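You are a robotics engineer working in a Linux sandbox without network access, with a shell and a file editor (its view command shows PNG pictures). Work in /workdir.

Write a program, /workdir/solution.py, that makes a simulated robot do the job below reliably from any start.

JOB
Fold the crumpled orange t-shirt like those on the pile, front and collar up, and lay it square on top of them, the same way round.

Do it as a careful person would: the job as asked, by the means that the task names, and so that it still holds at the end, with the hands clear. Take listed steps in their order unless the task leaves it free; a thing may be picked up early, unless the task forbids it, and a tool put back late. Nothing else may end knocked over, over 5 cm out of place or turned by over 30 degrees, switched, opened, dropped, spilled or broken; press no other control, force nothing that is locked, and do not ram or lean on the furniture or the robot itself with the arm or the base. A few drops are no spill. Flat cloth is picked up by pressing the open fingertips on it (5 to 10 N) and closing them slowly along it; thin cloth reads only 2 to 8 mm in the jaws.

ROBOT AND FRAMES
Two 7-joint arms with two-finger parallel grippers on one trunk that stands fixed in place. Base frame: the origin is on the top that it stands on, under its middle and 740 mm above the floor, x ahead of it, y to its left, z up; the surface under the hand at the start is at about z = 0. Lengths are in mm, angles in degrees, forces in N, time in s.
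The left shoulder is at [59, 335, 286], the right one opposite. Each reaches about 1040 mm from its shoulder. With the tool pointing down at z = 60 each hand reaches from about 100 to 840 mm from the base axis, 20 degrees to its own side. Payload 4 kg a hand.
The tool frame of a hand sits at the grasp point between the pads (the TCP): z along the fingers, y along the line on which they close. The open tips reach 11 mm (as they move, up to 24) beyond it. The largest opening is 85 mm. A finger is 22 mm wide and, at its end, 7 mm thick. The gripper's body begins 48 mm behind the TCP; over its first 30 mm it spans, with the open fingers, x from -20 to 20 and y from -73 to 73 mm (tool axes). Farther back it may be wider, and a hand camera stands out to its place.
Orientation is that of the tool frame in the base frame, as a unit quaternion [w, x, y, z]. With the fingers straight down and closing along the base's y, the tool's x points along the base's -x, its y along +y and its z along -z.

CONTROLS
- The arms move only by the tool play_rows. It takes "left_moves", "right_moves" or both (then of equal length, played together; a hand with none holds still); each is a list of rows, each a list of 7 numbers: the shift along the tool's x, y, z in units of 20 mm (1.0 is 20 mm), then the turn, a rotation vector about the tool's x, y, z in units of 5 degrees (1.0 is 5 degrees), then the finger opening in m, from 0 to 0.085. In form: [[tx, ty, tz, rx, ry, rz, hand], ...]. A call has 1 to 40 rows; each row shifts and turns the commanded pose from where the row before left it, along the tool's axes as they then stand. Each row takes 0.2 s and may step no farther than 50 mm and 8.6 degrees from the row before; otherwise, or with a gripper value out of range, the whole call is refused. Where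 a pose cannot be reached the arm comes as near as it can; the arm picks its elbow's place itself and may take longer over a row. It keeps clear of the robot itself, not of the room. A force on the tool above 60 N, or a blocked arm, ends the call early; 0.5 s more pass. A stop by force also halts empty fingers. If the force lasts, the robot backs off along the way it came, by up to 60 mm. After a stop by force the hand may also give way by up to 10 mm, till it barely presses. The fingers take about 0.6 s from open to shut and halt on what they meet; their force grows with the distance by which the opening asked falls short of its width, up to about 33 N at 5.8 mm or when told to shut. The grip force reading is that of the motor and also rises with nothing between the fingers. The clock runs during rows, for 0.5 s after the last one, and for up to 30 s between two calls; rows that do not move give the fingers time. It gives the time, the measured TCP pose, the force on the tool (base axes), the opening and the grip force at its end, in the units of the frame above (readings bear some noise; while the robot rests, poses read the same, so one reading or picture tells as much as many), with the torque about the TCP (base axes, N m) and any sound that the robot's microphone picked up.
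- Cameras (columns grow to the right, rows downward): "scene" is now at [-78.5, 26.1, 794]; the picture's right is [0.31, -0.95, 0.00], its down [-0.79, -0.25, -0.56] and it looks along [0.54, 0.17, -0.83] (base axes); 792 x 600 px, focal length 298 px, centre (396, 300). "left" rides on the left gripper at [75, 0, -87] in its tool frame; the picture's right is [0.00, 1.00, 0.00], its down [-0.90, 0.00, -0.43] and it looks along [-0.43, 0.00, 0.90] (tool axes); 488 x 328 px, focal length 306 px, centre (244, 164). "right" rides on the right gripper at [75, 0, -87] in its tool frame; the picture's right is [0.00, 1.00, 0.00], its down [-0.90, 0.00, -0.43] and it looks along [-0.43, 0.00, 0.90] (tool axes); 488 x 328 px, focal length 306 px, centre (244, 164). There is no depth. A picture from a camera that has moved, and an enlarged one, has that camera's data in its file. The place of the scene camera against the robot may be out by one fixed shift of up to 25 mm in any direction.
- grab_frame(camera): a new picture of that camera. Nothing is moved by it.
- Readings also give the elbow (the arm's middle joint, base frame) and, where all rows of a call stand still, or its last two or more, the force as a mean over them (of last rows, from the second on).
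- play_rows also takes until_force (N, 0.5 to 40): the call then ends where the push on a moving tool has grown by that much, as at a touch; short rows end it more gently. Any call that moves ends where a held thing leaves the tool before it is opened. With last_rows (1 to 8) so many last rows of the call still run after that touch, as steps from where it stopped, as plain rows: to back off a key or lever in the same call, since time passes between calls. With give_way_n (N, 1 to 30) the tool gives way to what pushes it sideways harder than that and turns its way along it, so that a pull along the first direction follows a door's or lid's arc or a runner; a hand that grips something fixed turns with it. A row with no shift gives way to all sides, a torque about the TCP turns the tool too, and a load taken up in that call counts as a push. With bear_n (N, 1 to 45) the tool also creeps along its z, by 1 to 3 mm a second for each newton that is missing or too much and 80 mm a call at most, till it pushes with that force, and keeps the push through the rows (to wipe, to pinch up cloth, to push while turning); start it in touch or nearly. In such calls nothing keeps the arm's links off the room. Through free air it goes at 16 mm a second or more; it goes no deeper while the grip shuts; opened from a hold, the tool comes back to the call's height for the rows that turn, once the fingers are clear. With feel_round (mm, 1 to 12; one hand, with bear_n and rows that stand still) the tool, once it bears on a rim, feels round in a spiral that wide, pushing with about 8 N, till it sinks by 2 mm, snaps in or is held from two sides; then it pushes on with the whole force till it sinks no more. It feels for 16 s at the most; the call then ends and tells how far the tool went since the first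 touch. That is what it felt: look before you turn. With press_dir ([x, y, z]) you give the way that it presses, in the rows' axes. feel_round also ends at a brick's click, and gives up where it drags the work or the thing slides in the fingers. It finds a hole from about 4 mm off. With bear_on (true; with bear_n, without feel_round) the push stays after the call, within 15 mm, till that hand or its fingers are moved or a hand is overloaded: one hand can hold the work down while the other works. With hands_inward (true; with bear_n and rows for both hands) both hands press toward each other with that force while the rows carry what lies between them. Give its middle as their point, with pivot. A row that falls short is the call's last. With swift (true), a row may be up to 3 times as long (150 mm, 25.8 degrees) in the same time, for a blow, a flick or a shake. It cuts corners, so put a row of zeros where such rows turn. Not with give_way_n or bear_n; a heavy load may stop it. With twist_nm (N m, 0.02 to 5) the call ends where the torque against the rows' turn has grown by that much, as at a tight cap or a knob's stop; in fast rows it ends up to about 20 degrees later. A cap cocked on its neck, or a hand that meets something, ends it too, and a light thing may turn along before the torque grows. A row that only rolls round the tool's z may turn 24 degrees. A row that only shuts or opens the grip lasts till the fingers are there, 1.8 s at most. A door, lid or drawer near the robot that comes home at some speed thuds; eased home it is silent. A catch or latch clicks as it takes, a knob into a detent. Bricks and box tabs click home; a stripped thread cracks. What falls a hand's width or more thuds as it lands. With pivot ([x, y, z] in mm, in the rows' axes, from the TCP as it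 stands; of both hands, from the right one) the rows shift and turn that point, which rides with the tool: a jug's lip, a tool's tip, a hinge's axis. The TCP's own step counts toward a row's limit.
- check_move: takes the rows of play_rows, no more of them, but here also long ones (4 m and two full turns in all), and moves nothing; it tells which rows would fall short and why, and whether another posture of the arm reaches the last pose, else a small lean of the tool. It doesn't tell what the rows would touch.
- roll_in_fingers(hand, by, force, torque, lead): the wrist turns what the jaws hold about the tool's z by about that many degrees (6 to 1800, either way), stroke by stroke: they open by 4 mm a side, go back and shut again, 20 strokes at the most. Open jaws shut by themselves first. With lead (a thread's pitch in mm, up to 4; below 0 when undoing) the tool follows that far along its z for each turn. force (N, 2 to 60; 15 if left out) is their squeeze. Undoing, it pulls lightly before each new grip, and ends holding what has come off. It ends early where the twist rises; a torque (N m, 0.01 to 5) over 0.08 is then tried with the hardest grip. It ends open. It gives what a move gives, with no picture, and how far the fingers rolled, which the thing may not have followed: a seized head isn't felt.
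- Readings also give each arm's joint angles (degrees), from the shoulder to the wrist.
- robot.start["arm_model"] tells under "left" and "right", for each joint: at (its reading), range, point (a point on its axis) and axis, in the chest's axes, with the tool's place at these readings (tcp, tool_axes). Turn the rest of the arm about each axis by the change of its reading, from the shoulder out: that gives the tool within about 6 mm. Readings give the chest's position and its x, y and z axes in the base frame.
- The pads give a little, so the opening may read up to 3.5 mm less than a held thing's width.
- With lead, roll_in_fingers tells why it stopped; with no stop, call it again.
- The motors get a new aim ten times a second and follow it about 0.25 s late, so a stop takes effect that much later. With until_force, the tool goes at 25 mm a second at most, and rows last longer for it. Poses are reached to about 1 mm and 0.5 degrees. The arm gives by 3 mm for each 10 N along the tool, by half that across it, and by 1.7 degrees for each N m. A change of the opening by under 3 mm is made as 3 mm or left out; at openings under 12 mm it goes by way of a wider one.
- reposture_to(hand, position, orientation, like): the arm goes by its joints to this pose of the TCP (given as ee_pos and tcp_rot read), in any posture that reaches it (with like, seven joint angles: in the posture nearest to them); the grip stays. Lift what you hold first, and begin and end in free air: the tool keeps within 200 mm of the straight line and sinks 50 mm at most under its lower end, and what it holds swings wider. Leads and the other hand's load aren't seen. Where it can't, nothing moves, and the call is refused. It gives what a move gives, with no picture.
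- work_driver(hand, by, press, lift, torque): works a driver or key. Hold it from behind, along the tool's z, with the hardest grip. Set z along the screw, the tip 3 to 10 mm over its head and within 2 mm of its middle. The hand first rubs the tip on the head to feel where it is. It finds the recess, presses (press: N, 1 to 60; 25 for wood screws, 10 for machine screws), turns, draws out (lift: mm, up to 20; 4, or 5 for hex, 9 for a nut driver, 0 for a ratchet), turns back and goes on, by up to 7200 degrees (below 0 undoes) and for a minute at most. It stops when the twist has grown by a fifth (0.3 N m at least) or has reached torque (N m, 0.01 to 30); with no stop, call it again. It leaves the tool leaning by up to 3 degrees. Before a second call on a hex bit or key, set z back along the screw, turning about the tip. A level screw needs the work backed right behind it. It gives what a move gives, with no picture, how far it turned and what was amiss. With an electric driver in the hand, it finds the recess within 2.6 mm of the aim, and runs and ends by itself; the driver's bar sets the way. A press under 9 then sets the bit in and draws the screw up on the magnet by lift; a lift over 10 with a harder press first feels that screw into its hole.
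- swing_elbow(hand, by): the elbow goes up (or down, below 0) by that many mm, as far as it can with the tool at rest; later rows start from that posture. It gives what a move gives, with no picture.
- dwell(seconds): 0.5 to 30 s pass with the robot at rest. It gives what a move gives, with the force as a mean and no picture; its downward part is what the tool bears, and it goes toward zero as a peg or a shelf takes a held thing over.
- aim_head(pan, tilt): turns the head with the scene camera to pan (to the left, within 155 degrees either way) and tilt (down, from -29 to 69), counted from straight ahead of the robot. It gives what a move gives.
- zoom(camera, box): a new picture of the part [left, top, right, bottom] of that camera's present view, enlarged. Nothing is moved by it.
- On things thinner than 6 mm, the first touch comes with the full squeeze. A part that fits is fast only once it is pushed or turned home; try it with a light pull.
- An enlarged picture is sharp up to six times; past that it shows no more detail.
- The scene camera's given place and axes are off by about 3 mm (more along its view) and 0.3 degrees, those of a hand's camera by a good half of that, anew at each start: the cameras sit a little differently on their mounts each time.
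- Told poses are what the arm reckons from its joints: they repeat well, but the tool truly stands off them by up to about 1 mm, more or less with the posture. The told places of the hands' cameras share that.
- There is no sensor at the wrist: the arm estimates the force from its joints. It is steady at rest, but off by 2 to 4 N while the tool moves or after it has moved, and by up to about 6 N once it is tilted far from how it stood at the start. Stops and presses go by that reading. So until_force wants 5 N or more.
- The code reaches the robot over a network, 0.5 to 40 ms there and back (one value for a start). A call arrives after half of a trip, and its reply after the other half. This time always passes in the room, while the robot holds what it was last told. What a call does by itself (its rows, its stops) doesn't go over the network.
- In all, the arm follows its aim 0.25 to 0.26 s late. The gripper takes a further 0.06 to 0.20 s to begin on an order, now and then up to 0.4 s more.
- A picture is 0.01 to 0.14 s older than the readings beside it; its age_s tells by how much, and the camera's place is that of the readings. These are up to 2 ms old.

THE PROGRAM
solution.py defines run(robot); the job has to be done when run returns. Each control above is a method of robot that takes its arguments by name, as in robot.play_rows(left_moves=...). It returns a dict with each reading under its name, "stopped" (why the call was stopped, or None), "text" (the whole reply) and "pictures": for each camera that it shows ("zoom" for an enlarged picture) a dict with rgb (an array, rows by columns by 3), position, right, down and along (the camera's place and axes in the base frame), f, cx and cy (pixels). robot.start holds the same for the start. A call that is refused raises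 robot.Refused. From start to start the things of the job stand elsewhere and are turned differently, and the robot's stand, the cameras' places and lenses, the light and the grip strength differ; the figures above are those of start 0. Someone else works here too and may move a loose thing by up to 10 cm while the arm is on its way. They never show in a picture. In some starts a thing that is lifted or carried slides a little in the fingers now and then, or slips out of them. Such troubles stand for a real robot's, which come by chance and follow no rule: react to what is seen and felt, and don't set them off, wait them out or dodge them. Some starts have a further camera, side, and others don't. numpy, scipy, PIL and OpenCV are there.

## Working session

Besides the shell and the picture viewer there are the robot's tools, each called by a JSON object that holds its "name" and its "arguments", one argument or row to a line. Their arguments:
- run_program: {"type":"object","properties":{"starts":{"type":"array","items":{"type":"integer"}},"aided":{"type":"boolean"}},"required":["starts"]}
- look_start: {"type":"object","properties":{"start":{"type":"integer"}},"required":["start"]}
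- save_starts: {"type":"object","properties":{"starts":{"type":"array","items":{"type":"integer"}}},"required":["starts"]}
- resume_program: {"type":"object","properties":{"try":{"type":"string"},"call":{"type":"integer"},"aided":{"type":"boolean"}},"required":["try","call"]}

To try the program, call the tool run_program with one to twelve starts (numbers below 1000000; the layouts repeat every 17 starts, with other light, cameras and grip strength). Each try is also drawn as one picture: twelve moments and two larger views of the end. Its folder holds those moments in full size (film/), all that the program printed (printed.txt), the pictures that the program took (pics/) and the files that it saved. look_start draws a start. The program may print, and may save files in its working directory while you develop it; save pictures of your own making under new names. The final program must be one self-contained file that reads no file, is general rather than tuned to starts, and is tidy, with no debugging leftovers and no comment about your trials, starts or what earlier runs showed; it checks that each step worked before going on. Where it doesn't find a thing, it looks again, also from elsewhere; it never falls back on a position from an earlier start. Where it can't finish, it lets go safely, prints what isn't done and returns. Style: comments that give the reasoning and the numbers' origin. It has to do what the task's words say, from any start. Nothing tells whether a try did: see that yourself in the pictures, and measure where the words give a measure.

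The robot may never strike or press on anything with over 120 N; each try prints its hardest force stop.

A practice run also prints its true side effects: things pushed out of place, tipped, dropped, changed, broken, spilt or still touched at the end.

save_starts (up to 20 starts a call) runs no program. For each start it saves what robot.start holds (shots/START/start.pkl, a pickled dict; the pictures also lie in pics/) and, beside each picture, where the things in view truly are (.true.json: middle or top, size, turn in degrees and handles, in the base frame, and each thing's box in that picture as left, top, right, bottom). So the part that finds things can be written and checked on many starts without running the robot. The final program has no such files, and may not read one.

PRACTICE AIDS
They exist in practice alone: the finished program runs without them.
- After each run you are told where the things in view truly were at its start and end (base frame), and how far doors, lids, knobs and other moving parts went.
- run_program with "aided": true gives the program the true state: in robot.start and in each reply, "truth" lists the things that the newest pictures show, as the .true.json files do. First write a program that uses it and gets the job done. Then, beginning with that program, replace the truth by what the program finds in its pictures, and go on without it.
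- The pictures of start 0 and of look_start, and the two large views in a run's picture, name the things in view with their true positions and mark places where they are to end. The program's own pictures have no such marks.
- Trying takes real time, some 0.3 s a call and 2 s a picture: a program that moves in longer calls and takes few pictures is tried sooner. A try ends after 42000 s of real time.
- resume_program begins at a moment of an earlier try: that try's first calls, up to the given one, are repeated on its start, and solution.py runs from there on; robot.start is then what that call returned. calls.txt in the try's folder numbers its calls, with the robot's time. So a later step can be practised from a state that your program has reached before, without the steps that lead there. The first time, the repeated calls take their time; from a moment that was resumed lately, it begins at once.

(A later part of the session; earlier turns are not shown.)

```bash
cd /workdir/dev; cat src/d_view.py src/e_room.py
```

```text
# ------------------------------------------------------------------- views
# All seeing is done with the hand cameras, whose places are known best.  Their
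# pictures are mapped onto a plan of the table: row = y, column = x.
CELL, PLAN_ORIGIN, PLAN_SIZE = 2., np.array([-600., -1200]), (900, 1200)
# Picture axes in the tool frame: right, down, along.
CAMERA_AXES = np.array([[0, 1, 0], [-.9017, 0, -.4323], [-.4323, 0, .9017]])
FIELD = np.array([.77, .51])       # slopes of the picture's edges, less a small margin


def cells_to_mm(cells):
    return PLAN_ORIGIN + CELL * np.asarray(cells, float)


def look_up(plan, xy):
    """Values of a plan at points; those outside it get the value at its rim."""
    column, row = np.moveaxis(np.clip(np.rint((xy - PLAN_ORIGIN) / CELL), 0, np.array(PLAN_SIZE) - 1).astype(int), -1, 0)
    return plan[row, column]


def filled(polygon):
    plan = np.zeros(PLAN_SIZE[::-1], np.uint8)
    return cv2.fillPoly(plan, [np.rint((polygon - PLAN_ORIGIN) / CELL).astype(np.int32)], 1) > 0


def distance_to(mask):
    return CELL * np.minimum(cv2.distanceTransform((~mask).astype(np.uint8), cv2.DIST_L2, 5), 1000)


def opened(mask, width):
    """A mask without its parts that are narrower than this."""
    return cv2.morphologyEx(mask.astype(np.uint8), cv2.MORPH_OPEN, np.ones([int(width / CELL) | 1] * 2)) > 0


def outlines(mask, least):
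    """Outer outlines of the patches of at least this area, largest first."""
    found = cv2.findContours(mask.astype(np.uint8), cv2.RETR_EXTERNAL, cv2.CHAIN_APPROX_NONE)[0]
    found = sorted(found, key=cv2.contourArea, reverse=True)
    return [cells_to_mm(c[:, 0]) for c in found if cv2.contourArea(c) * CELL ** 2 >= least]


def area(outline):
    return cv2.contourArea(outline.astype(np.float32))


def covering(hand, poses):
    """Centres and radii of balls that cover an arm; the first seven are its upper arm."""
    balls = posture(hand, poses)[0]
    chain = np.concatenate([np.broadcast_to(SHOULDER[hand], balls[..., :1, :].shape), balls[..., :9, :]], -2)
    _, y, z = tool_axes(poses)
    links = [chain[..., i // 2, :] / 2 + chain[..., (i + 1) // 2, :] / 2 for i in range(19)]
    fingers = [poses[..., :3] - back * z + side * (poses[..., 6:] / 2 + 5) * y for back in (8, 30, 52) for side in (-1, 1)]
    return np.concatenate([np.stack(links + fingers, -2), balls[..., 9:FINGERS, :]], -2), np.array([62] * 19 + [18] * 6 + [38] * 4)


def blocked(eye, rays, centres, radii):
    """Which lines of sight meet a ball."""
    centres = centres - eye[..., None, :]
    grazing = np.sqrt(np.maximum(dot(centres, centres) - radii ** 2, 0))
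    return (rays / length(rays)[..., None] @ np.swapaxes(centres, -1, -2) > grazing[..., None, :]).any(-1)


def unhidden(hand, poses, eye, axes, rays):
    """Which lines of sight of a hand's camera miss its fingers, its arm and the robot's posts."""
    slopes = rays @ np.swapaxes(axes, -1, -2)
    across, down = np.moveaxis(slopes[..., :2] / np.maximum(slopes[..., 2:], 1e-3), -1, 0)
    # The fingers rise from the lower edge of the picture; their tips are 125 mm from the lens.
    opening = poses[..., 6:]
    beside = abs(across) - opening / 2 / 125 + .01
    hidden = (down > .125 - (OPEN - opening) / 1200) & (beside > 0) & (beside < .08 + down)
    posts = np.array([(x, y, z, radius + 12) for x, y, radius, top in POSTS for z in range(0, top, 35)], float)
    centres, radii = covering(hand, poses)
    return ~(hidden | blocked(eye, rays, posts[:, :3], posts[:, 3]) | blocked(eye, rays, centres[..., :7, :], radii[:7]))


def sights(hand, poses, points):
    """The camera's place at these poses, its rays to the points, and which of them it shows."""
    tcp, tool = tool_frame(poses)
    eye, axes = tcp + tool @ CAMERA_AT, CAMERA_AXES @ np.swapaxes(tool, -1, -2)
    rays = points - eye[..., None, :]
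    slopes = rays @ np.swapaxes(axes, -1, -2)
    return eye, rays, (abs(slopes[..., :2]) < FIELD * slopes[..., 2:]).all(-1) & unhidden(hand, poses, eye, axes, rays)


def vantages(hand, centre):
    """Poses all over the hand's reach from which its camera looks at a point of the table."""
    turn, radius, z, roll = grid((-75, -45, -22, 0, 22, 45, 75), range(200, 701, 70), range(250, 571, 80), range(-135, 136, 45)).T
    course = np.clip(heading(hand, centre) + turn, *{'left': (-70, 115), 'right': (-115, 70)}[hand])    # in front of the posts
    poses = np.c_[around(hand, course, radius), z, course + roll, np.zeros((len(z), 2)), np.full(len(z), OPEN)]
    for _ in range(3):
        tcp, tool = tool_frame(poses)
        eye = tcp + tool @ CAMERA_AT
        away = centre - eye[:, :2]
        # The camera looks 26 degrees toward the fingers; the free part of its picture is 5 degrees above that.
        poses[:, 4:6] = unit(bearing(away)) * np.degrees(np.arctan2(length(away), eye[:, 2]))[:, None] + 21 * unit(poses[:, 3])
    return poses[length(poses[:, 4:6]) < 62]


class View:
    """A picture of a hand camera, without the parts that show the robot itself."""

    def __init__(self, picture, hand, poses):
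        self.eye, self.focal = np.array(picture['position'], float), picture['f']
        self.axes = np.array([picture[k] for k in ('right', 'down', 'along')], float)
        # Pixel indices name pixel centres, half a pixel in from the picture's own coordinates.
        self.centre = np.array([picture['cx'], picture['cy']]) - .5
        self.colour = cv2.GaussianBlur(picture['rgb'].astype(np.float32), (0, 0), .8) + 1
        height, width = self.colour.shape[:2]
        rays = at(grid(range(2, width, 4), range(2, height, 4)) - self.centre, self.focal) @ self.axes
        clear = (unhidden(hand, poses[hand], self.eye, self.axes, rays)
                 & ~blocked(self.eye, rays, *covering(OTHER[hand], poses[OTHER[hand]])))
        clear = clear.reshape(len(range(2, width, 4)), -1).T
        self.valid = cv2.resize(clear.astype(np.float32), (width, height)) > .9
        red, green, blue = np.moveaxis(self.colour, -1, 0)
        # Ratios of the channels hold in light and shade, but not from one light or camera to the next.  The
        # cloth has 27 to 45 % as much blue as red and the table 2.2 times that, so the limit is set between them.
        warm = self.valid & (red > 25) & (green > .42 * red) & (green < .9 * red)
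        sure = (blue / red)[warm & (blue < .48 * red)]
        self.orange = warm & (blue < red * (min(1.45 * np.median(sure), .61) if len(sure) > 600 else .48))

    def plan(self, image, height=0):
        """An image of this view on the plan, taken to lie at that height; 0 where it is not seen."""
        steps = np.stack([(CELL, 0, 0), (0, CELL, 0), at(PLAN_ORIGIN, height) - self.eye], 1)
        lens = np.array([[self.focal, 0, self.centre[0]], [0, self.focal, self.centre[1]], [0, 0, 1]])
        return cv2.warpPerspective(image.astype(np.float32), lens @ self.axes @ steps, PLAN_SIZE,
                                   flags=cv2.INTER_LINEAR | cv2.WARP_INVERSE_MAP)

    def sample(self, image, points):
        """Values of an image at points in the room, and whether the view shows these."""
        slopes = (points - self.eye) @ self.axes.T
        where = (self.centre + self.focal * slopes[:, :2] / np.maximum(slopes[:, 2:], 1)).astype(np.float32)[None]
        values, shown = (cv2.remap(i.astype(np.float32), where, None, cv2.INTER_LINEAR)[0] for i in (image, self.valid))
        return values, shown > .99

    def ground(self):
        """The point of the table's plane behind each pixel."""
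        rays = at(np.moveaxis(np.indices(self.valid.shape)[::-1], 0, -1) - self.centre, self.focal) @ self.axes
        return self.eye[:2] - rays[..., :2] * self.eye[2] / np.minimum(rays[..., 2:], -1)

    def shirt(self):
        """The orange cloth with its print and the blur round its edge."""
        return ndimage.maximum_filter(ndimage.binary_fill_holes(self.orange), 19)

    def seen(self, height=0):
        return self.plan(self.valid, height) > .99


# -------------------------------------------------------------------- room

def blend(views, image_of, height=0):
    """Mean of an image over the views on the plan, and where any of them sees."""
    total, count = 0, 0
    for view in views:
        seen = view.seen(height)
        total, count = total + (view.plan(image_of(view), height).T * seen.T).T, count + seen
    return (total.T / np.maximum(count, 1).T).T, count > 0


def find_table(views):
    """The table's four edges as (outward normal, offset), and those of them that are walls.

    An edge lies in the table's plane, so it falls on the same line in all views,
    and it is darker on its outer side: the floor, or the shadow in the seam to a
    wall.  Beyond a seam it gets bright again, and that tells the walls.
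    """
    slope, count = 0, 0
    for view in views:
        shade = cv2.GaussianBlur(view.plan(np.log(view.colour.sum(-1))), (0, 0), 1.5)
        seen = cv2.erode(view.seen().astype(np.uint8), np.ones((11, 11)))
        slope, count = slope + np.stack(np.gradient(shade)[::-1], -1) * seen[..., None], count + seen
    darker = -slope / np.maximum(count, 1)[..., None] / CELL
    rows, columns = np.nonzero(length(darker) > .008)       # 0.8 % a mm: above stains and soft shadows
    points, normals = cells_to_mm(np.c_[columns, rows]), bearing(darker[rows, columns])
    feet = np.array(POSTS, float)[:3, :2]

    def line(angle):
        offsets = points[abs(wrap(normals - angle)) < 12] @ unit(angle)
        votes, bins = np.histogram(offsets, np.arange((feet @ unit(angle)).max() + 35, 1500, 4))
        votes = np.convolve(votes, (1, 2, 1), 'same')
        return votes.max(), bins[votes.argmax()] + 2

    turn = max(np.arange(0, 90, .5), key=lambda a: sum(line(a + side)[0] for side in (0, 90, 180, 270)))
    edges = [(unit(turn + side), line(turn + side)[1]) for side in (0, 90, 180, 270)]
    corners = np.array([n * d + m * e for (n, d), (m, e) in zip(edges, edges[1:] + edges[:1])])
    light, seen = blend(views, lambda view: view.colour.sum(-1))
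    walls = []
    for (normal, offset), a, b in zip(edges, np.roll(corners, 1, 0), corners):
        spots = np.linspace(a, b, 60)[:, None] + np.array([4, 8, 12, 60])[:, None] * normal
        values = look_up(light, spots)[look_up(seen, spots).all(1)]
        if len(values) > 10 and np.median(values[:, :3].min(1) / values[:, 3]) < .85:
            walls.append((normal, offset + 8))
    return corners, walls


def rectangle(outline, near):
    """Frame at the centre of the least rectangle round an outline, turned least from `near`; its size."""
    centre, _, angle = cv2.minAreaRect(outline.astype(np.float32))
    frame = np.array([*centre, near + wrap(angle - near, 90)])
    return frame, np.ptp(to_local(frame, outline), axis=0)


class Pile:
    """The folded shirts: a frame at their middle with y toward the collar, their size and height."""

    def __init__(self, frame, size, top):
        self.frame, self.size, self.top = frame, size, top
        self.body = size - (4, 12)       # what to fold to: folds spread a little, and the collar's points stand out

    def local(self, margin=0):
        half = self.size / 2 + margin
        return box(half[0], -half[1], half[1])

    def outline(self, margin=0):
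        return to_world(self.frame, self.local(margin))


class Room:
    """The table, its walls, and what stands on it apart from the orange shirt."""

    def __init__(self, views):
        self.corners, self.walls = find_table(views)
        self.top = filled(self.corners)
        self.to_edge = distance_to(~self.top) - distance_to(self.top)
        # What the survey could not see counts as taken, except right round the robot's own posts.
        self.things = np.zeros_like(self.top)
        posts = np.any([filled(box(105, -105, 105) + (x, y)) for x, y, _, _ in POSTS[:3]], 0)
        self.blind = opened(self.top & ~np.any([view.seen() for view in views], 0) & ~posts, 50)
        self.note(views)

    def tint(self, view):
        """Colour of each pixel as against the bare table's, whatever the light and the camera's cast."""
        tint = np.log(view.colour[..., ::2] / view.colour[..., 1:2])
        on_table = look_up(self.top, view.ground()) & view.valid & ~view.orange
        if on_table.sum() < 2000:
            return np.zeros_like(tint)
        light = view.colour.sum(-1)
        return tint - np.median(tint[on_table & (light >= np.median(light[on_table]))], 0)

    def foreign(self, views, height):
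        """Where the views show something that is not the table, and where the shirt does not hide that.

        The table's own tint varies by 0.05; a pale blue basket differs from it by 0.2.
        """
        other = blend(views, lambda view: (length(self.tint(view)) > .13) & ~view.shirt(), height)[0]
        shown = blend(views, lambda view: ~view.shirt(), height)[0]
        return opened((other > shown / 2) & (shown > .3) & (self.to_edge > 12), 14), shown > .3

    def note(self, views):
        """Bring the plan of the things up to date where these views see."""
        foreign, shown = self.foreign(views, 20)
        self.things = opened(np.where(shown, foreign, self.things), 14)
        self.outlines = [cv2.convexHull(o.astype(np.float32))[:, 0].astype(float) for o in outlines(self.things, 2500)]
        self.to_things = distance_to(np.any([self.blind] + [filled(o) for o in self.outlines], 0))

    def cramp(self, cloth):
        """How tight it is for cloth to lie at these points."""
        to_posts = np.min([length(cloth - (x, y)) - radius for x, y, radius, _ in POSTS[:3]], 0)
        return (excess(look_up(self.to_edge, cloth).min(-1), 45, -5) + excess(to_posts.min(-1), 45, 5)
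                + excess(look_up(self.to_things, cloth).min(-1), 70, 15))

    def pile_outline(self):
        """The thing whose size is most like that of a shirt folded in thirds and in half."""
        misfits = [abs(np.log(np.sort(rectangle(o, 0)[1]) / (.58 * 2 * HEM, NECK[1] / 2))).max() for o in self.outlines]
        return self.outlines[np.argmin(misfits)] if misfits and min(misfits) < .25 else None

    def measure_pile(self, view, near, top):
        """The top shirt of the pile, from a view that shows all four sides; None if it does not."""
        tint = view.plan(self.tint(view), top - 6)        # its rounded rim lies a little below its top
        seen = view.seen(top - 6)
        known = filled(near) & seen & (length(tint) > .13)
        if known.sum() * CELL ** 2 < 5000:
            return None
        colour = np.median(tint[known], 0)
        same = opened(seen & (length(tint - colour) < length(colour) / 2) & (self.to_edge > 0), 6)
        found = [o for o in outlines(same, 15000) if length(o.mean(0) - near.mean(0)) < 200]
        if not found or np.mean(look_up(distance_to(~seen), found[0]) < 6) > .15:       # a whole side is 22 %
            return None
        frame, size = rectangle(found[0], 0)
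        if size[0] > size[1]:
            frame, size = rectangle(found[0], frame[2] + 90)
        # A print sits on the chest, and that lies toward the fold, away from the collar.
        printed = (distance_to(~filled(found[0])) > 8) & ~same
        if printed.sum() * CELL ** 2 < 300:
            return None
        if to_local(frame, cells_to_mm(np.argwhere(printed)[:, ::-1])).mean(0)[1] > 0:
            frame[2] = wrap(frame[2] + 180)
        return Pile(frame, size + 10, top)                # the rim's last 5 mm are lost in its shadow
```

```bash
cd /workdir/dev; cat src/f_plan.py src/g_shirt.py
```

```text
# ----------------------------------------------------------------- strokes
# The shirt's right half, lying flat: x from its middle, y from its hem.  These
# are the measures of the small t-shirt, taken from pictures of it laid out.
HEM, ARMPIT, SLEEVE, SEAM, NECK, NAPE = 160, (161, 252), (205, 360), (130, 392), (50, 428), (0, 413)

# A stroke gives each hand that takes part a list of poses in some frame, as a
# rule a grip and then the way along which the cloth is led.
SPARE = 11         # the outer finger comes down this far outside the cloth's edge
THIN, THICK = 39, 60   # openings for a bare edge and for one with more layers a little way behind it
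OVERHANG = 28      # the collar is laid this far past the hem: on the pile the front half is the longer one
AJAR = 13          # down to this opening the fingers close slowly; by then the cloth has risen between them


def grip(edge, inward, opening=THIN, lean=2):
    """The pose of a pinch on an edge: its inner finger stays, its outer one sweeps the edge in.

    On a stack the fingers lean, so that the outer one is on the table while the
    inner one is on top of the cloth.
    """
    along = unit(inward)
    return pose(np.asarray(edge) + along * (opening - SPARE), max(2.5, .45 * lean), inward + 90, along * lean, opening)


def inward_of(grips):
    """A grip's direction into the cloth and its lean; it always leans that way a little."""
    along = unit(grips[..., 3] - 90)
    lean = dot(grips[..., 4:6], along)
    return along * np.sign(lean)[..., None], abs(lean)


def tipping(grip):
    """A grip's tilt about the line on which the fingers close."""
    return dot(grip[4:6], unit(grip[3]))


def over(grips):
    """Where the open hand waits above a grip."""
    poses = grips.copy()
    poses[..., :3] += at(-inward_of(grips)[0] * grips[..., 6:] / 2, CLEAR)
    return poses


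def way(points, inward=90, tilt=(0, 0)):
    return [pose(p[:2], p[2], inward + 90, tilt) for p in points]


def arc(start, end, height, inward, count):
    """Half an ellipse from one point over to another."""
    angles = np.linspace(0, np.pi, count + 1)[1:, None]
    start, end = np.asarray(start, float), np.asarray(end, float)
    return way(start + (end - start) * (1 - np.cos(angles)) / 2 + np.sin(angles) * [0, 0, height], inward)


def pair(side):
    """Each hand with the sign of its x, given that of the left one."""
    return ('left', side), ('right', -side)


def drag(hand):
    """Hang the shirt from one point and draw it down along -y: its lowest point trails."""
    return {hand: way([(0, 440, 496), (0, 220, 255), (0, 0, 12)])}


def spread(side, span):
    """Hang it from two tips and draw it down along -y, so that it falls open behind the hands."""
    return {h: way([(s * span / 2, 400, 400), (s * span / 2, 200, 200), (s * span / 2, 0, 11)], 90 + 90 * s)
            for h, s in pair(side)}


def take_hem(side, half=HEM, edges=(0, 0)):
    """Grips on the hem's corners; `edges` tells where its edge lies at either hand."""
    return {h: [grip((s * (half - 10), y), 90)] for (h, s), y in zip(pair(side), edges)}


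def lay_by_hem(side):
    """The collar touches first; the hands travel the shirt's length, or a pleat would be left across it."""
    return {h: way([(s * (HEM - 12), y, z) for y, z in ((447, 426), (242, 216), (47, 24), (22, 9))]) for h, s in pair(side)}


def take_side(side, sleeve_hand, sleeve=(SLEEVE[0], SLEEVE[1] - 14), hem=(HEM, 14)):
    return {h: [grip((side * x, y), 90 + 90 * side)] for h, (x, y) in ((sleeve_hand, sleeve), (OTHER[sleeve_hand], hem))}


def fold_side(grips, side, half_width, count=2):
    """Fold one side in by its sleeve and its hem corner; the bend takes up 8 mm of cloth.

    The sleeve is let go higher up, since the other one may lie there already.
    """
    stroke = {}
    for hand, (first,) in grips.items():
        end = side * (2 * half_width + 8) - first[0]
        stroke[hand] = [first, *arc(first[:3], (end, first[1], 24 if first[1] > ARMPIT[1] else 11), .45 * abs(end - first[0]), 90 + 90 * side, count)]
    return stroke


def tow(side, half_span, distance):
    """Draw the strip nearer by its hem."""
    grips = {h: grip((s * half_span, 0), 90, lean=4) for h, s in pair(side)}
    return {h: [g, *way([(g[0], g[1] - distance, 9)])] for h, g in grips.items()}


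def fold_in_half(side, spots):
    """Take the strip by its shoulders, flaps and all, and bring them over to the hem.

    The hands rise and sink at less than 45 degrees, so that they never pull at the half that stays.
    """
    stroke = {}
    for hand, s in pair(side):
        x = spots[s][0] + 2 * s                    # a little wider keeps the collar edge taut
        stroke[hand] = [grip(spots[s], -90, THICK, 5), *way([(x, 200, 165), (x, THICK - SPARE - OVERHANG, 26)], -90)]
    return stroke


def take_packet(side, half_span, size):
    """Take the folded shirt (frame at its middle, y to the collar) by its collar end and let it hang."""
    return {h: [grip((s * half_span, size / 2), -90, THICK, 9),
                *way([(s * half_span, size / 2 - 60, 76), (s * half_span, size / 2 - 150, size + 20)], -90)]
            for h, s in pair(side)}


def lay_packet(side, half_span, size, top):
    """Set its fold down, then swing its collar end down round it: nothing slides on what lies below."""
    hang = size - (THICK - SPARE)
    steps = ((0, hang + 60), (0, hang + 12), (25, hang - 3), (.5 * hang, .79 * hang), (.87 * hang, .42 * hang), (hang + 10, 24))
    return {h: way([(s * half_span, y - size / 2 - 12, top + z) for y, z in steps], -90, (0, -15)) for h, s in pair(side)}


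def put(frame, stroke):
    """A stroke in a frame, or in each of many frames."""
    return {h: placed(np.asarray(frame)[..., None, :], np.array(poses)) for h, poses in stroke.items()}


def slant(poses):
    """How far the line from the right hand to the left one is turned from lying square across the robot."""
    return wrap(bearing(np.subtract(poses['left'], poses['right'])) - 90)


def joined(first, second):
    """One stroke after another.  Two hands turn with the line between them, so that the cloth is not wrung."""
    stroke = {}
    for hand in first:
        old = np.array(first[hand])
        new = np.array(np.broadcast_to(second[hand], old.shape[:-2] + second[hand].shape[-2:]))
        if len(first) == 2:
            turn = slant(second) - slant(first)[..., -1:]
        else:
            turn = heading(hand, new) - heading(hand, old)[..., -1:]
        new[..., 3] = old[..., -1:, 3] + turn
        stroke[hand] = np.concatenate([old, new], -2)
    return stroke


def moved(frames, x, y, turn=0):
    return np.concatenate([to_world(frames, np.array([x, y], float)), frames[..., 2:] + turn], -1)


def sideways(frames, end):
    """The shirt's own frame after it was spread by one side, with its hem toward this end of the x axis."""
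    return moved(frames, end * 180, HEM - 28, end * 90)


def rate(room, stroke, keep=7):
    """Strain of a stroke with the best tilts and each camera on its better side; and the stroke so done.

    For many frames at once, only the strains are given.
    """
    fits = {}
    for hand, poses in stroke.items():
        both = np.stack([poses, poses + [0, 0, 0, 180, 0, 0, 0]], -3)
        grips = int(poses[..., 0, 6].max() > 0)
        # Rather than roll the wrist near its stop, a hand twists the tuft that it holds.
        roll = both[..., 3] - heading(hand, both)
        roll += wrap(roll[..., :1]) - roll[..., :1]
        twist = np.clip(np.clip(roll, -135, 135) - roll, -50, 50) * (np.arange(roll.shape[-1]) >= grips)
        both[..., 3] += twist
        if len(stroke) == 2:
            # A camera that stands out toward a near hand needs both hands to lean apart.
            across = (stroke[OTHER[hand]] - poses)[..., None, :, :2]
            facing = (dot(unit(both[..., 3]), across) > .7 * length(across)) & (length(across) < 220)
            both[..., 4:6] += 10 * facing[..., None] * unit(both[..., 3])
        first = both[..., :grips, :]
        parts = [eased(hand, first, room.walls, keep, over(first)), eased(hand, both[..., grips:, :], room.walls, keep)]
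        options, balls, strain = (np.concatenate(p, axis) for p, axis in zip(zip(*parts), (-3, -4, -2)))
        middle = np.concatenate([over(first), both[..., grips:, :]], -2)[..., :2]       # the open gripper is 146 mm wide
        near = excess(look_up(room.to_things, middle), 95, 62) + excess(look_up(room.to_edge, both[..., :2]), 45, 10)
        extra = excess(abs(roll + twist), 160, 185) + (twist / 45) ** 2 + near * (both[..., 2] < 40)
        options[..., grips:, :, :] = both[..., grips:, None, :]      # along the way, the tilts are chosen when it is played
        fits[hand] = options, balls, strain + extra[..., None]
    hands = [h for h in HANDS if h in stroke]
    # The axes are: frames, first camera's side, second one's, poses, first tilt, second tilt.
    total = fits[hands[0]][2][..., :, None, :, :, None]
    if len(hands) == 2:
        total = total + fits['right'][2][..., None, :, :, None, :] + crowding(
            fits['left'][1][..., :, None, :, :, None, :, :], fits['right'][1][..., None, :, :, None, :, :, :])
    each = total.min((-1, -2))
    whole = (each.max(-1) + each.mean(-1)) / 2
    if whole.ndim > 2:
        return whole.min((-1, -2)), None
    sides = np.unravel_index(whole.argmin(), whole.shape)
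    tilts = np.array([np.unravel_index(t.argmin(), t.shape) for t in total[sides]]).T
    stroke = {h: fits[h][0][side, np.arange(len(tilt)), tilt] for h, side, tilt in zip(hands, sides, tilts)}
    for poses in stroke.values():
        # A tipped finger works with the low third of its 22 mm, so the hand is set off till that is on the spot.
        poses[:, :2] += np.clip(tipping(poses[0]), -8, 8) * unit(poses[:, 3])
    return whole.min(), stroke


def least(room, *strokes, keep=1):
    return np.min([rate(room, stroke, keep)[0] for stroke in strokes], 0)


def patch(half_widths):
    """Points that cover a shape given as (y, half width) pairs."""
    rows, widths = np.array(half_widths, float).T
    rows_at = np.unique(np.r_[rows, np.arange(rows[0], rows[-1], 60)])
    return np.array([(share * np.interp(y, rows, widths), y) for y in rows_at for share in np.linspace(-1, 1, 7)])


def best_frame(room, cloth, costs):
    """The frame on the table in which the cloth has room and the strokes strain the arms least."""
    def ranked(frames, keep):
        total = room.cramp(to_world(frames[:, None], cloth))
        for cost, count in zip([None, *costs], np.geomspace(keep, keep / 10, len(costs) + 1)):
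            total = total + (cost(frames) if cost else 0)
            order = np.argsort(total)[:int(count)]
            frames, total = frames[order], total[order]
        return frames, total

    spots = grid(np.arange(0, 900, 35), np.arange(-800, 800, 35))
    spots = spots[(look_up(room.to_edge, spots) > 0)
                  & (np.max([length(spots - SHOULDER[h][:2]) for h in HANDS], 0) < 1000)]
    frames = np.array([(*spot, turn) for spot in spots for turn in range(0, 360, 10)], float)
    frames, total = ranked(frames[room.cramp(to_world(frames[:, None], cloth)) < 2 * LIMIT], 4000)
    if not len(frames):
        raise Trouble('there is no room on the table')
    frames, total = ranked((frames[:4, None] + grid((-14, 0, 14), (-14, 0, 14), (-4, 0, 4))).reshape(-1, 3), 1000)
    return frames[0], total[0]


DRAGGED = patch(((-25, 40), (250, 125), (480, 100)))
SPREAD = patch(((-30, 240), (200, 230), (365, 170)))
FLAT = patch(((0, HEM), (250, HEM + 10), (360, SLEEVE[0]), (NECK[1], 60)))
STRIP = patch(((0, 92), (NECK[1], 92)))
PACKET = patch(((-45, 120), (230, 120)))
TOWS = (0, 70, 140, 210)


class Layout:
    """Where on the table each step is done."""

    def __init__(self, room, pile):
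        self.room, self.pile = room, pile
        _, self.shift, self.side = min(((*self.pile_place(pile, side), side) for side in (-1, 1)), key=lambda found: found[0])
        # Folding in half turns the collar end round, so the hands' sides swap between the two frames.
        self.flat = best_frame(room, FLAT, [
            lambda f: least(room, put(f, lay_by_hem(-self.side))),
            lambda f: self.side_fold(f, 1),
            lambda f: self.side_fold(f, -1),
            self.last_steps])[0]
        self.drags = {h: best_frame(room, DRAGGED, [
            lambda f: least(room, put(f, drag(h))),
            lambda f: least(room, put(f, {h: [grip((0, -20), 90)], OTHER[h]: [grip((0, 470), -90)]})),
            lambda f: least(room, put(f, {OTHER[h]: [grip((0, 280), -90)]}))])[0] for h in HANDS}
        self.spread, _, self.spread_side = min(((*best_frame(room, SPREAD, [
            lambda f: least(room, put(f, spread(side, 440))),
            lambda f: least(room, put(moved(f, 0, 340, 180), take_hem(-side))),
            lambda f: least(room, *[put(sideways(f, end), take_hem(s)) for end in (1, -1) for s in (1, -1)]),
            *[lambda f, h=h, s=s: least(room, put(f, {h: [grip((s * 90, 330), -90 - s * 35)],
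                                                      OTHER[h]: [grip((-s * 220, 0), 90 - s * 55)]}))
              for h, s in pair(side)]]), side) for side in (-1, 1)), key=lambda found: found[1])
        self.planned_cramp = self.cramp()

    def cramp(self):
        places = (self.flat, FLAT), (self.spread, SPREAD), *[(frame, DRAGGED) for frame in self.drags.values()]
        return sum(self.room.cramp(to_world(frame, shape)) for frame, shape in places)

    def outdated(self):
        """Whether something has come to stand in the way since."""
        return self.cramp() > self.planned_cramp + LIMIT

    def onto_pile(self, side, frame):
        return put(frame, lay_packet(side, self.pile.body[0] / 2 - 22, self.pile.body[1], self.pile.top))

    def pile_place(self, pile, side):
        """The least strain of laying the shirt on the pile, and how far the pile must slide along its axes for that."""
        shifts = np.array([(0, 0)] + [unit(a) * d for a in (0, 90, 180, 270) for d in range(40, 321, 40)])
        frames = np.array([moved(pile.frame, *shift) for shift in shifts])
        cost = 6 * (length(shifts) > 0) + length(shifts) / 80 + least(self.room, self.onto_pile(side, frames), keep=4)
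        cost += excess(look_up(self.room.to_edge, to_world(frames[:, None], pile.local())).min(-1), 20, -5)
        return cost.min(), shifts[cost.argmin()]

    def side_fold(self, frames, side):
        return least(self.room, *[put(frames, fold_side(take_side(side, h), side, self.pile.body[0] / 2)) for h in HANDS])

    def finishing(self, frames, distance):
        """Strain of the last steps if the strip is first towed this far."""
        half, size = self.pile.body[0] / 2, self.pile.body[1]
        towed = moved(frames, 0, -distance)
        carry = joined(put(moved(towed, 0, size / 2 - OVERHANG, 180), take_packet(self.side, half - 22, size)),
                       self.onto_pile(self.side, moved(self.pile.frame, *self.shift)))
        carry = {h: poses[..., [0, 2, 3, -1], :] for h, poses in carry.items()}
        cost = least(self.room, put(towed, fold_in_half(-self.side, {s: (s * (half - 26), 420) for s in (1, -1)})), keep=4) + least(self.room, carry, keep=4)
        if distance:
            cost = cost + 2 + least(self.room, put(frames, tow(-self.side, half - 20, distance)), keep=4)
        return cost + self.room.cramp(to_world(towed[..., None, :], STRIP))

    def last_steps(self, frames):
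        return np.min([self.finishing(frames, distance) for distance in TOWS], 0)

    def handy(self, frame):
        """Whether a flat shirt can be folded where it lies about as well as in the planned place."""
        frames = np.array([frame, self.flat])
        here, planned = self.side_fold(frames, 1) + self.side_fold(frames, -1) + self.last_steps(frames)
        return here < planned + LIMIT / 2


# ------------------------------------------------------------------- shirt
HALF_OUTLINE = np.array([(0, 0), (HEM, 0), ARMPIT, SLEEVE, SEAM, NECK, NAPE], float)
BODY = border(np.r_[HALF_OUTLINE, HALF_OUTLINE[-2:0:-1] * (-1, 1)], 12)
BODY = BODY[(BODY[:, 1] < ARMPIT[1] - 25) | (abs(BODY[:, 0]) < 100)]     # the sleeves lie differently each time
PRINT = 2750       # the area of the picture on its chest
DISC = np.array([spot for spot in grid(*[range(-48, 49, 6)] * 2) if length(spot) < 50])


class Shirt:
    """The orange shirt as seen from above.  Where views overlap, the earlier one counts."""

    def __init__(self, views, room, height):
        self.views = views
        cloth = seen = np.zeros(PLAN_SIZE[::-1], bool)
        for view in views:
            cloth, seen = np.where(seen, cloth, view.plan(view.orange, height) > .5), seen | view.seen(height)
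        cloth &= seen & (room.to_edge > -100)
        found = outlines(~opened(~cloth, 6), 3000)
        self.found = bool(found)
        if not found:
            return
        self.trace(found[0])
        inside = filled(found[0])
        self.whole = look_up(distance_to(~seen), self.outline).min() > 6
        self.to_print = distance_to(~cloth & inside)
        self.print = cells_to_mm(np.argwhere(opened(inside & seen & ~cloth, 8))[:, ::-1])
        self.shows_print = len(self.print) * CELL ** 2 > PRINT / 4

    def trace(self, line):
        """Note the outline, anticlockwise and with a point every 2 mm, and its corners and notches."""
        self.depth = distance_to(~filled(line)) - distance_to(filled(line))       # negative outside the cloth
        line = line[::-1] if cv2.contourArea(line.astype(np.float32), True) < 0 else line
        line = ndimage.gaussian_filter1d(line, 1.5, axis=0, mode='wrap')
        along = np.cumsum(length(line - np.roll(line, 1, 0)))
        line = self.outline = np.stack([np.interp(np.arange(0, along[-1], CELL), along, c, period=along[-1]) for c in line.T], 1)
        bend = wrap(bearing(np.roll(line, -18, 0) - line) - bearing(line - np.roll(line, 18, 0)))
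        self.corners, self.notches = (np.flatnonzero((b > 45) & (b == ndimage.maximum_filter1d(b, 41, mode='wrap')))
                                      for b in (bend, -bend))

    def inward(self, point):
        """The bearing into the cloth from a point of its outline."""
        return bearing(DISC[look_up(self.depth, point + DISC) > 0].mean(0))

    def farthest(self, point):
        return self.outline[np.argmax(length(self.outline - point))]

    def neighbours(self, frame):
        """Two tips to hold next, after a lay by two others that ended on the x axis of this frame.

        The shirt falls open when it hangs from two neighbours among its sleeves and hem corners.
        """
        line, count = self.outline, len(self.outline)
        x, y = to_local(frame, line).T
        ends = {way: line[np.argmax(-way * x - y)] for way in (1, -1)}      # reached along the outline either way
        free = self.corners[y[self.corners] > 90]
        # A free sleeve has a corner within 110 mm of its armpit's notch; on the hem's side there is none so near.
        cuffs = [(way * (corner - notch) % count * CELL, notch, way)
                 for notch in self.notches[y[self.notches] > 70] for corner in free for way in (1, -1)]
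        if not cuffs or min(cuffs)[0] > 110:
            lowest = line[max(free, key=y.__getitem__, default=np.argmax(y))]
            return lowest, min(ends.values(), key=lambda end: abs(length(end - lowest) - 2 * HEM))
        _, notch, way = min(cuffs)
        along = way * (free - notch) % count * CELL
        cuff = line[free[np.argmax(along * (along < 170))]]                 # the cuff's upper corner
        # The end that was held beyond its shoulder is the other sleeve if it is far off, or else the neck.
        if length(ends[way] - cuff) > 320:
            return cuff, ends[way]
        return cuff, next((tip for tip in line[free[np.argsort(-along)]] if length(tip - cuff) > 220), ends[-way])

    def edge(self, frame, axis, sign, where):
        """How far the cloth reaches along an axis of a frame, in a finger's width round `where` on the other axis."""
        local = to_local(frame, self.outline)
        off = abs(local[:, 1 - axis] - where)
        return np.max(sign * local[off < off.min() + 5, axis])

    def side_grips(self, frame, side, sleeve_hand):
        """Grips on one side of the flat shirt: on the sleeve's tip and on the hem's corner."""
        x, y = to_local(frame, self.outline).T
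        sleeve = y[np.argmax(side * x + y / 2)] - 14
        return take_side(side, sleeve_hand, *[(self.edge(frame, 0, side, y), y) for y in (sleeve, 14)])

    def hem(self):
        """The hem's frame and half width if it lies open: a straight edge of its length between square corners."""
        line, count, corners = self.outline, len(self.outline), self.corners
        best = None, 1
        for a, b in ((a, b) for a in corners for b in corners if 1.55 * HEM < length(line[b] - line[a]) < 2.15 * HEM):
            frame = np.array([*(line[a] + line[b]) / 2, bearing(line[b] - line[a])])
            local = to_local(frame, np.roll(line, -a, 0))
            end = (b - a) % count
            sides = local[-np.arange(20, 70)] - local[0], local[(end + np.arange(20, 70)) % count] - local[end]
            misfit = max(abs(local[:end, 1]).max() / 30, abs(wrap(bearing(np.concatenate(sides)) - 90)).max() / 30)
            if misfit < best[1]:
                best = (frame, local[end, 0]), misfit
        return best[0]

    def fit(self, points, frame):
        """The frame near the given one in which these points lie best on the outline, and their misfit.

        The misfit leaves out the worst twentieth of them: a turned-up corner does not count.
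        """
        for step in (16, 8, 4, 2, 1):
            frames = frame + grid(*[range(-2, 3)] * 3) * (step, step, step / 4)
            frame = frames[np.minimum(abs(look_up(self.depth, to_world(frames[:, None], points))), 25).mean(-1).argmin()]
        return frame, np.percentile(abs(look_up(self.depth, to_world(frame, points))), 95)

    def faces_up(self, frame):
        """Whether all the print shows on this frame's middle line, toward -y: a twist or a loose flap hides some."""
        if len(self.print) * CELL ** 2 < .8 * PRINT:
            return False
        x, y = to_local(frame, self.print).mean(0)
        return abs(x) < 18 and y < -18

    def squared(self, near):
        """Frame and size of the rectangle that the shirt fills, and by how much its outline strays from that.

        Each side lies where the outline runs along it for the most part.  Whatever sticks out counts, but for
        slivers of light round an edge; the rounded corners and the neck's dip, a tenth of the outline, do not.
        """
        outline = (outlines(opened(self.depth > 0, 8), 0) or [self.outline])[0]
        frame = rectangle(outline, near)[0]
        for _ in range(3):
            local = to_local(frame, self.outline)
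            sides = np.r_[local.T, -local.T] / np.tile(np.ptp(local, axis=0), 2)[:, None]
            sides = [local[(sides.argmax(0) == i) & (abs(sides[1 - i % 2]) < .4)] for i in range(4)]
            if min(map(len, sides)) < 10:
                return frame, np.ptp(local, axis=0), np.inf
            reach = np.array([np.median(side[:, i % 2]) for i, side in enumerate(sides)])
            slant = np.mean([np.polyfit(side[:, 1], side[:, 0], 1)[0] for side in sides[::2]])
            frame = moved(frame, *(reach[:2] + reach[2:]) / 2, -np.degrees(slant))
        size = reach[:2] - reach[2:]
        beyond = (abs(to_local(frame, outline)) - size / 2).max(1)
        return frame, size, max(beyond.max(), -np.percentile(beyond, 10))
```

```bash
cd /workdir/dev; cat src/h_hands.py
```

```text
# ------------------------------------------------------------------ skills

def astride(grip, opening):
    """The pose in which a grip's inner finger stands in its place while the hand is open so far."""
    inward, lean = inward_of(grip)
    slope = np.sin(np.radians(lean))
    corner = 9 * abs(np.sin(np.radians(tipping(grip))))     # a tipped finger stands on its corner
    # The outer finger, 7 mm thick, is aimed 1.5 mm into the table; the arm's give makes 5 N of that.
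    return changed(grip, -inward * opening / 2, corner + max(grip[2], (opening + 7) * slope - 1.5) - opening / 2 * slope, opening)


def spanned(poses, span):
    """Poses of both hands, moved apart or together to this distance."""
    line = poses['left'][..., :2] - poses['right'][..., :2]
    shift = line * (span / length(line) - 1)[..., None] / 2
    return {h: poses[h] + np.concatenate([sign * shift, 0 * poses[h][..., 2:]], -1) for h, sign in pair(1)}


def bridge(start, end, bulge):
    """A way from some poses to others for hands that hold the shirt: up first, and never farther apart."""
    share = np.array([0, .15, .3, .5, .7, .85, 1])

    def between(a, b):
        return np.linspace(a, b, 21)[np.rint(20 * share).astype(int)]

    ways = {h: between(start[h], end[h]) for h in start}
    middle = np.mean([way[:, :2] for way in ways.values()], 0)
    middle += unit(bearing(middle)) * bulge * np.sin(np.pi * share)[:, None]
    half = 0
    if len(ways) == 2:
        spans = [length(poses['left'][:2] - poses['right'][:2]) for poses in (start, end)]
        half = unit(90 + between(slant(start), slant(end))) * between(*spans)[:, None] / 2
    for hand, way in ways.items():
        way[:, :2] = middle + half * dict(pair(1))[hand]
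        way[:, 2] = np.interp(share, (0, .5), (max(start[hand][2], CLEAR), end[hand][2]))
        way[:, 3] = heading(hand, way) + between(*[wrap(p[hand][3] - heading(hand, p[hand])) for p in (start, end)])
        way[:, 6] = 0
    return {h: list(way) for h, way in ways.items()}


class Hands:
    """Looking, pinching, leading the cloth and letting it go."""

    def __init__(self, robot):
        self.robot, self.arms, self.room, self.holding = robot, Arms(robot), None, []

    def view(self, hand):
        return View(self.robot.grab_frame(camera=hand)['pictures'][hand], hand, self.arms.pose)

    def sweep(self):
        """Views of the whole table, from poses near the robot and high above what stands there."""
        arms, views = self.arms, []
        arms.move({h: [changed(p, around(h, heading(h, p), 330) - p[:2], z=330)] for h, p in arms.pose.items()})
        for hand in HANDS:
            arms.straighten(hand, lookout(hand, np.clip(heading(hand, arms.pose[hand]), -25, 25), 370, 440, 25))
        for place in [(a, 420, 510, 35) for a in (-50, 0, 45)] + [(a, 290, 450, 4) for a in (45, 0, -60)]:
            # The walls are not known yet, so the hands keep their lean: it holds the wrists back over the robot.
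            arms.play(paced({h: np.array(arms.swing(h, lookout(h, *place))) for h in HANDS}, 46))
            views += [self.view(h) for h in HANDS]
        return views

    def effort(self, hand, poses):
        """The price of going to poses: about 0.05 a row."""
        now = self.arms.pose[hand]
        roll = wrap(poses[:, 3] - heading(hand, poses)) - wrap(now[3] - heading(hand, now))
        return length(poses[:, :3] - now[:3]) / 900 + abs(roll) / 160

    def look_at(self, points):
        """Bring one camera over the points and the other to where it sees the rest; the hands in that order."""
        options = {}
        for hand in HANDS:
            poses = vantages(hand, points[:, :2].mean(0))
            balls, strain = strain_of(hand, poses, self.room.walls)
            poses, balls, strain = (part[strain < LIMIT / 2] for part in (poses, balls, strain))
            eye, rays, shown = sights(hand, poses, points)
            # Near and steep is best: then the unknown height of the cloth matters least.
            blur = (length(rays) / 500 + 4 * (length(rays[..., :2]) / rays[..., 2]) ** 2).mean(1)
            options[hand] = poses, balls, eye, rays, shown, strain + self.effort(hand, poses), blur
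        scores = {h: cost + blur + 30 * (~shown).mean(1) for h, (*_, shown, cost, blur) in options.items()}
        first = min(HANDS, key=lambda h: scores[h].min() if len(scores[h]) else np.inf)
        second = OTHER[first]
        goal, goal_balls, goal_eye, goal_rays, seen = (part[scores[first].argmin()] for part in options[first][:5])
        poses, balls, eye, rays, shown, cost, blur = options[second]
        shown = shown & ~blocked(eye, rays, *covering(first, goal))
        seen = seen & ~blocked(goal_eye, goal_rays, *covering(second, poses))
        score = cost + blur / 8 + 2 * crowding(balls, goal_balls) + (20 * ~seen + 20 * ~(seen | shown) + ~shown).mean(1)
        self.arms.travel({first: goal, second: poses[score.argmin()]})
        return first, second

    def find_shirt(self, points, height):
        """Look at the shirt where it is expected; if it isn't all there, look where it goes on, or everywhere."""
        views = []
        for _ in range(3):
            for rank, hand in enumerate(self.look_at(at(points, height))):
                views.insert(rank, self.view(hand))
                shirt = Shirt(views, self.room, height)
                if shirt.found and shirt.whole:
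                    self.room.note(views[:1])
                    return shirt
            if not shirt.found:
                shirt = Shirt(self.sweep(), self.room, height)
                if not shirt.found:
                    raise Trouble('the orange shirt is nowhere in view')
            middle = shirt.outline.mean(0)
            points = middle + 1.25 * (shirt.outline[::20] - middle)
        return shirt

    def park(self, hand, others):
        """A pose for an idle hand, out of the way of the other one and of the cloth that hangs from that."""
        angle, radius, z = grid(range(-105, 106, 15), (270, 350, 430), (250, 350, 450)).T
        now = self.arms.pose[hand]
        poses = np.c_[around(hand, angle, radius), z, angle + np.clip(wrap(now[3] - heading(hand, now)), -90, 90),
                      unit(angle) * (z[:, None] - 250) / 8, np.full(len(z), OPEN)]
        balls, strain = strain_of(hand, poses, self.room.walls)
        near = crowding(balls[:, None], posture(OTHER[hand], others)[0] * 1.) + excess(length(poses[:, None, :2] - others[:, :2]), 350, 120)
        return poses[np.argmin(strain + near.max(1) + self.effort(hand, poses))]

    def easiest(self, strokes, limit=2 * LIMIT):
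        """The number of the stroke that strains the arms least, and that stroke with its tilts; None if none will do."""
        ratings = [rate(self.room, stroke) for stroke in strokes]
        choice = int(np.argmin([strain for strain, _ in ratings]))
        return (choice, ratings[choice][1]) if ratings[choice][0] < limit else None

    def approach(self, stroke, goals):
        """Bring hands to where a stroke begins, and an idle one out of its way."""
        for hand, poses in stroke.items():
            if OTHER[hand] not in stroke:
                along = np.concatenate([np.linspace(a, b, 5) for a, b in zip([goals[hand], *poses], poses)])
                goals[OTHER[hand]] = self.park(OTHER[hand], along)
        self.arms.travel(goals)

    def feel(self, hand):
        """Lower a hand till it touches; the height of its fingertips there."""
        now = self.arms.pose[hand]
        if not self.arms.play({hand: [changed(now, z=z) for z in np.arange(now[2] - 5, -12, -5)]}, until_force=6):
            raise Trouble('a hand met nothing on its way down')
        return self.arms.pose[hand][2]

    def height_at(self, point):
        """The height of what stands at a point, by touch."""
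        found = self.easiest([{h: pose(point, 40, camera, opening=20)[None]} for h in HANDS for camera in range(0, 180, 30)])
        if not found:
            raise Trouble('no hand reaches the pile')
        (hand, (probe,)), = found[1].items()
        self.approach(found[1], {hand: changed(probe, z=CLEAR)})
        height = self.feel(hand) - 9 * np.sin(np.radians(length(probe[4:6])))
        self.arms.move({hand: [changed(self.arms.pose[hand], z=height + CLEAR)]})
        return height

    def aim(self, hand, grip, shirt):
        """Check from close by that the shirt lies as it was seen, and set the grip on its edge anew."""
        view, (inward, lean) = self.view(hand), inward_of(grip)
        spots = grip[:2] + 1.8 * DISC
        depth = np.where(look_up(shirt.to_print, spots) > 30, look_up(shirt.depth, spots), 0)
        if all(np.mean(shown & (abs(depth) > 22) & ((cloth > .5) != (depth > 0))) > .05
               for cloth, shown in (view.sample(view.orange, at(spots, height)) for height in (8, 25, 45))):
            raise Trouble('the shirt is not where it was seen')
        edge = grip[:2] - inward * (grip[6] - SPARE)
        spots = edge + turned(grid(range(-16, 17), (-7, 0, 7)), bearing(inward))
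        cloth, shown = (part.reshape(-1, 3) for part in view.sample(view.orange, at(spots, 1 + lean)))
        first = np.argmax((cloth > .5).any(1))
        return changed(grip, inward * (first - 16)) if first and shown.all() else grip

    def pinch(self, shirt, stroke, heap):
        """Take hold at a stroke's grips: on edges of the cloth, or on a heap of unknown height."""
        grips = {h: poses[0] for h, poses in stroke.items()}
        self.approach(stroke, {h: over(grip) for h, grip in grips.items()})
        if heap:
            for hand in grips:
                self.feel(hand)
            rows = {h: [changed(self.arms.pose[h], opening=o) for o in np.linspace(grip[6], AJAR, 7)] for h, grip in grips.items()}
        else:
            grips = {h: self.aim(h, grip, shirt) for h, grip in grips.items()}
            rows = {h: [changed(astride(grip, o), opening=max(o, AJAR)) for o in np.linspace(grip[6], 0, 7)] for h, grip in grips.items()}
            self.arms.play({h: [changed(r[0], z=r[0][2] + up) for up in (62, 26, 7, 0)] for h, r in rows.items()})
        self.holding = list(grips)
        if all(inward_of(grip)[1] < 6 for grip in grips.values()):
            self.arms.play(rows, bear_n=7)
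        else:                                      # pressing on the folded shirt would keep the outer finger off the table
            self.arms.play({h: r[1:] for h, r in rows.items()})
        # The order to shut goes by itself: a row that only shuts lasts till the fingers are there.
        self.arms.play({h: [changed(self.arms.pose[h], opening=0)] for h in grips})
        self.check_hold()

    def check_hold(self):
        if not all(self.arms.holds(h) for h in self.holding):
            raise Trouble('a hand holds no cloth')

    def carry(self, goals):
        """Bring the cloth to poses of the hands that hold it."""
        start, plans = {h: self.arms.pose[h] for h in goals}, []
        for bulge in (0, 70, -70, 140):
            plans.append(self.arms.plan(bridge(start, goals, bulge), 42))
            if plans[-1][1] < LIMIT / 2:
                break
        tracks, strain = min(plans, key=lambda plan: plan[1])
        if strain > 2 * LIMIT:
            raise Trouble('no free way for the shirt')
        self.arms.play(tracks)
        self.check_hold()

    def span(self):
        return length(self.arms.pose['left'][:2] - self.arms.pose['right'][:2])

    def stretch(self, span):
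        """Draw the hands apart to this span, or till the cloth between them is taut; the span to go on with."""
        if span - self.span() < 8:
            return span
        goals = spanned(self.arms.pose, span)
        count = int((span - self.span()) / 9) + 1
        taut = self.arms.play({h: np.linspace(self.arms.pose[h], goals[h], count + 1)[1:] for h in HANDS}, until_force=5)
        self.check_hold()
        return self.span() - 8 * taut

    def release(self, directions, opening, wipe):
        """Open with the trailing finger standing still, wipe on so far, and rise.

        Wiping smooths the tuft out and leaves nothing on the fingers, but it draws a loose flap along.
        """
        now, far = self.arms.pose, opening / 2 + wipe
        rows = [(opening / 4, 0), *[(d, 0) for d in np.linspace(opening / 2, far, 4)], (far, 35), (far, 70)]
        self.arms.play({h: [changed(now[h], d * along, now[h][2] + up, np.clip(2 * d, 16, opening)) for d, up in rows]
                        for h, along in directions.items()})
        self.holding = []

    def lead(self, stroke, step, hang=None, span=None, opening=16, wipe=27):
        """Lead the cloth along a stroke in rows of `step` mm, and let it go.

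        It is carried to the pose numbered `hang`, and there stretched to `span` at the most.
        """
        rest = {h: poses[hang or 1:] for h, poses in stroke.items()}
        if hang:
            if hang > 1:
                self.arms.move({h: list(poses[1:hang]) for h, poses in stroke.items()}, step)
            if span:
                rest = spanned(rest, min(span, self.span()))
            self.carry({h: poses[0] for h, poses in rest.items()})
            if span:
                rest = spanned(rest, self.stretch(span))
            rest = {h: poses[1:] for h, poses in rest.items()}
        self.arms.move({h: list(poses) for h, poses in rest.items()}, step)
        self.check_hold()
        self.release({h: unit(bearing(poses[-1] - poses[-2])) for h, poses in stroke.items()}, opening, wipe)

    def let_go(self):
        """After trouble: set down what is still held, open, and lift the hands clear."""
        arms = self.arms
        held = [h for h in self.holding if arms.holds(h)]
        self.holding = []
        steps = [lambda: arms.move({h: [changed(arms.pose[h], z=min(arms.pose[h][2], CLEAR))] for h in held})] if held else []
        steps += [lambda: arms.play({h: [changed(p, opening=max(p[6], THIN))] for h, p in arms.pose.items()}),
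                  lambda: arms.move({h: [changed(p, z=max(p[2], 1.5 * CLEAR))] for h, p in arms.pose.items()})]
        for step in steps:
            try:
                step()
            except Trouble as trouble:
                print('while letting go:', trouble)

    def push(self, pile, shift):
        """Slide the pile by the sides of the open fingers, set against its lowest shirt."""
        along, options = unit(bearing(shift)), []
        # The fingers are 22 mm wide.  They lean back a little and reach down as far as they may, so that both meet
        # the lowest shirt and neither meets the one above it.
        contact = -along * (abs(along) @ pile.size / 2 + 12)
        spots = to_world(pile.frame, np.array([contact - 22 * along, contact + shift]))
        ahead = pile.frame[2] + bearing(shift)
        for hand, flip, lean, sideways in ((h, f, l, s) for h in HANDS for f in (0, 180) for l in (9, 20, 32) for s in range(-28, 29, 7)):
            z = max(9, 3 + np.sin(np.radians([lean, abs(sideways)])) @ (11, THIN / 2 + 7))
            poses = np.array([pose(spot, z, ahead + flip, turned((lean, sideways), ahead), THIN) for spot in spots])
            strain = strain_of(hand, np.linspace(*poses, 5), self.room.walls)[1].max()
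            options.append((strain + (lean - 9) / 6 + abs(sideways) / 7, hand, poses))
        strain, hand, poses = min(options, key=lambda option: option[0])
        if strain > 2 * LIMIT:
            raise Trouble('the pile cannot be pushed from there')
        self.approach({hand: poses}, {hand: changed(poses[0], z=poses[0, 2] + CLEAR)})
        back = changed(poses[1], -22 * unit(ahead))
        for goal, step in ((poses[0], 30), (poses[1], 12), (back, 20), (changed(back, z=CLEAR), 45)):
            now = self.arms.pose[hand]
            self.arms.play({hand: paced({hand: np.array([now, [*goal[:3], *now[3:]]])}, step)[hand][1:]})
```

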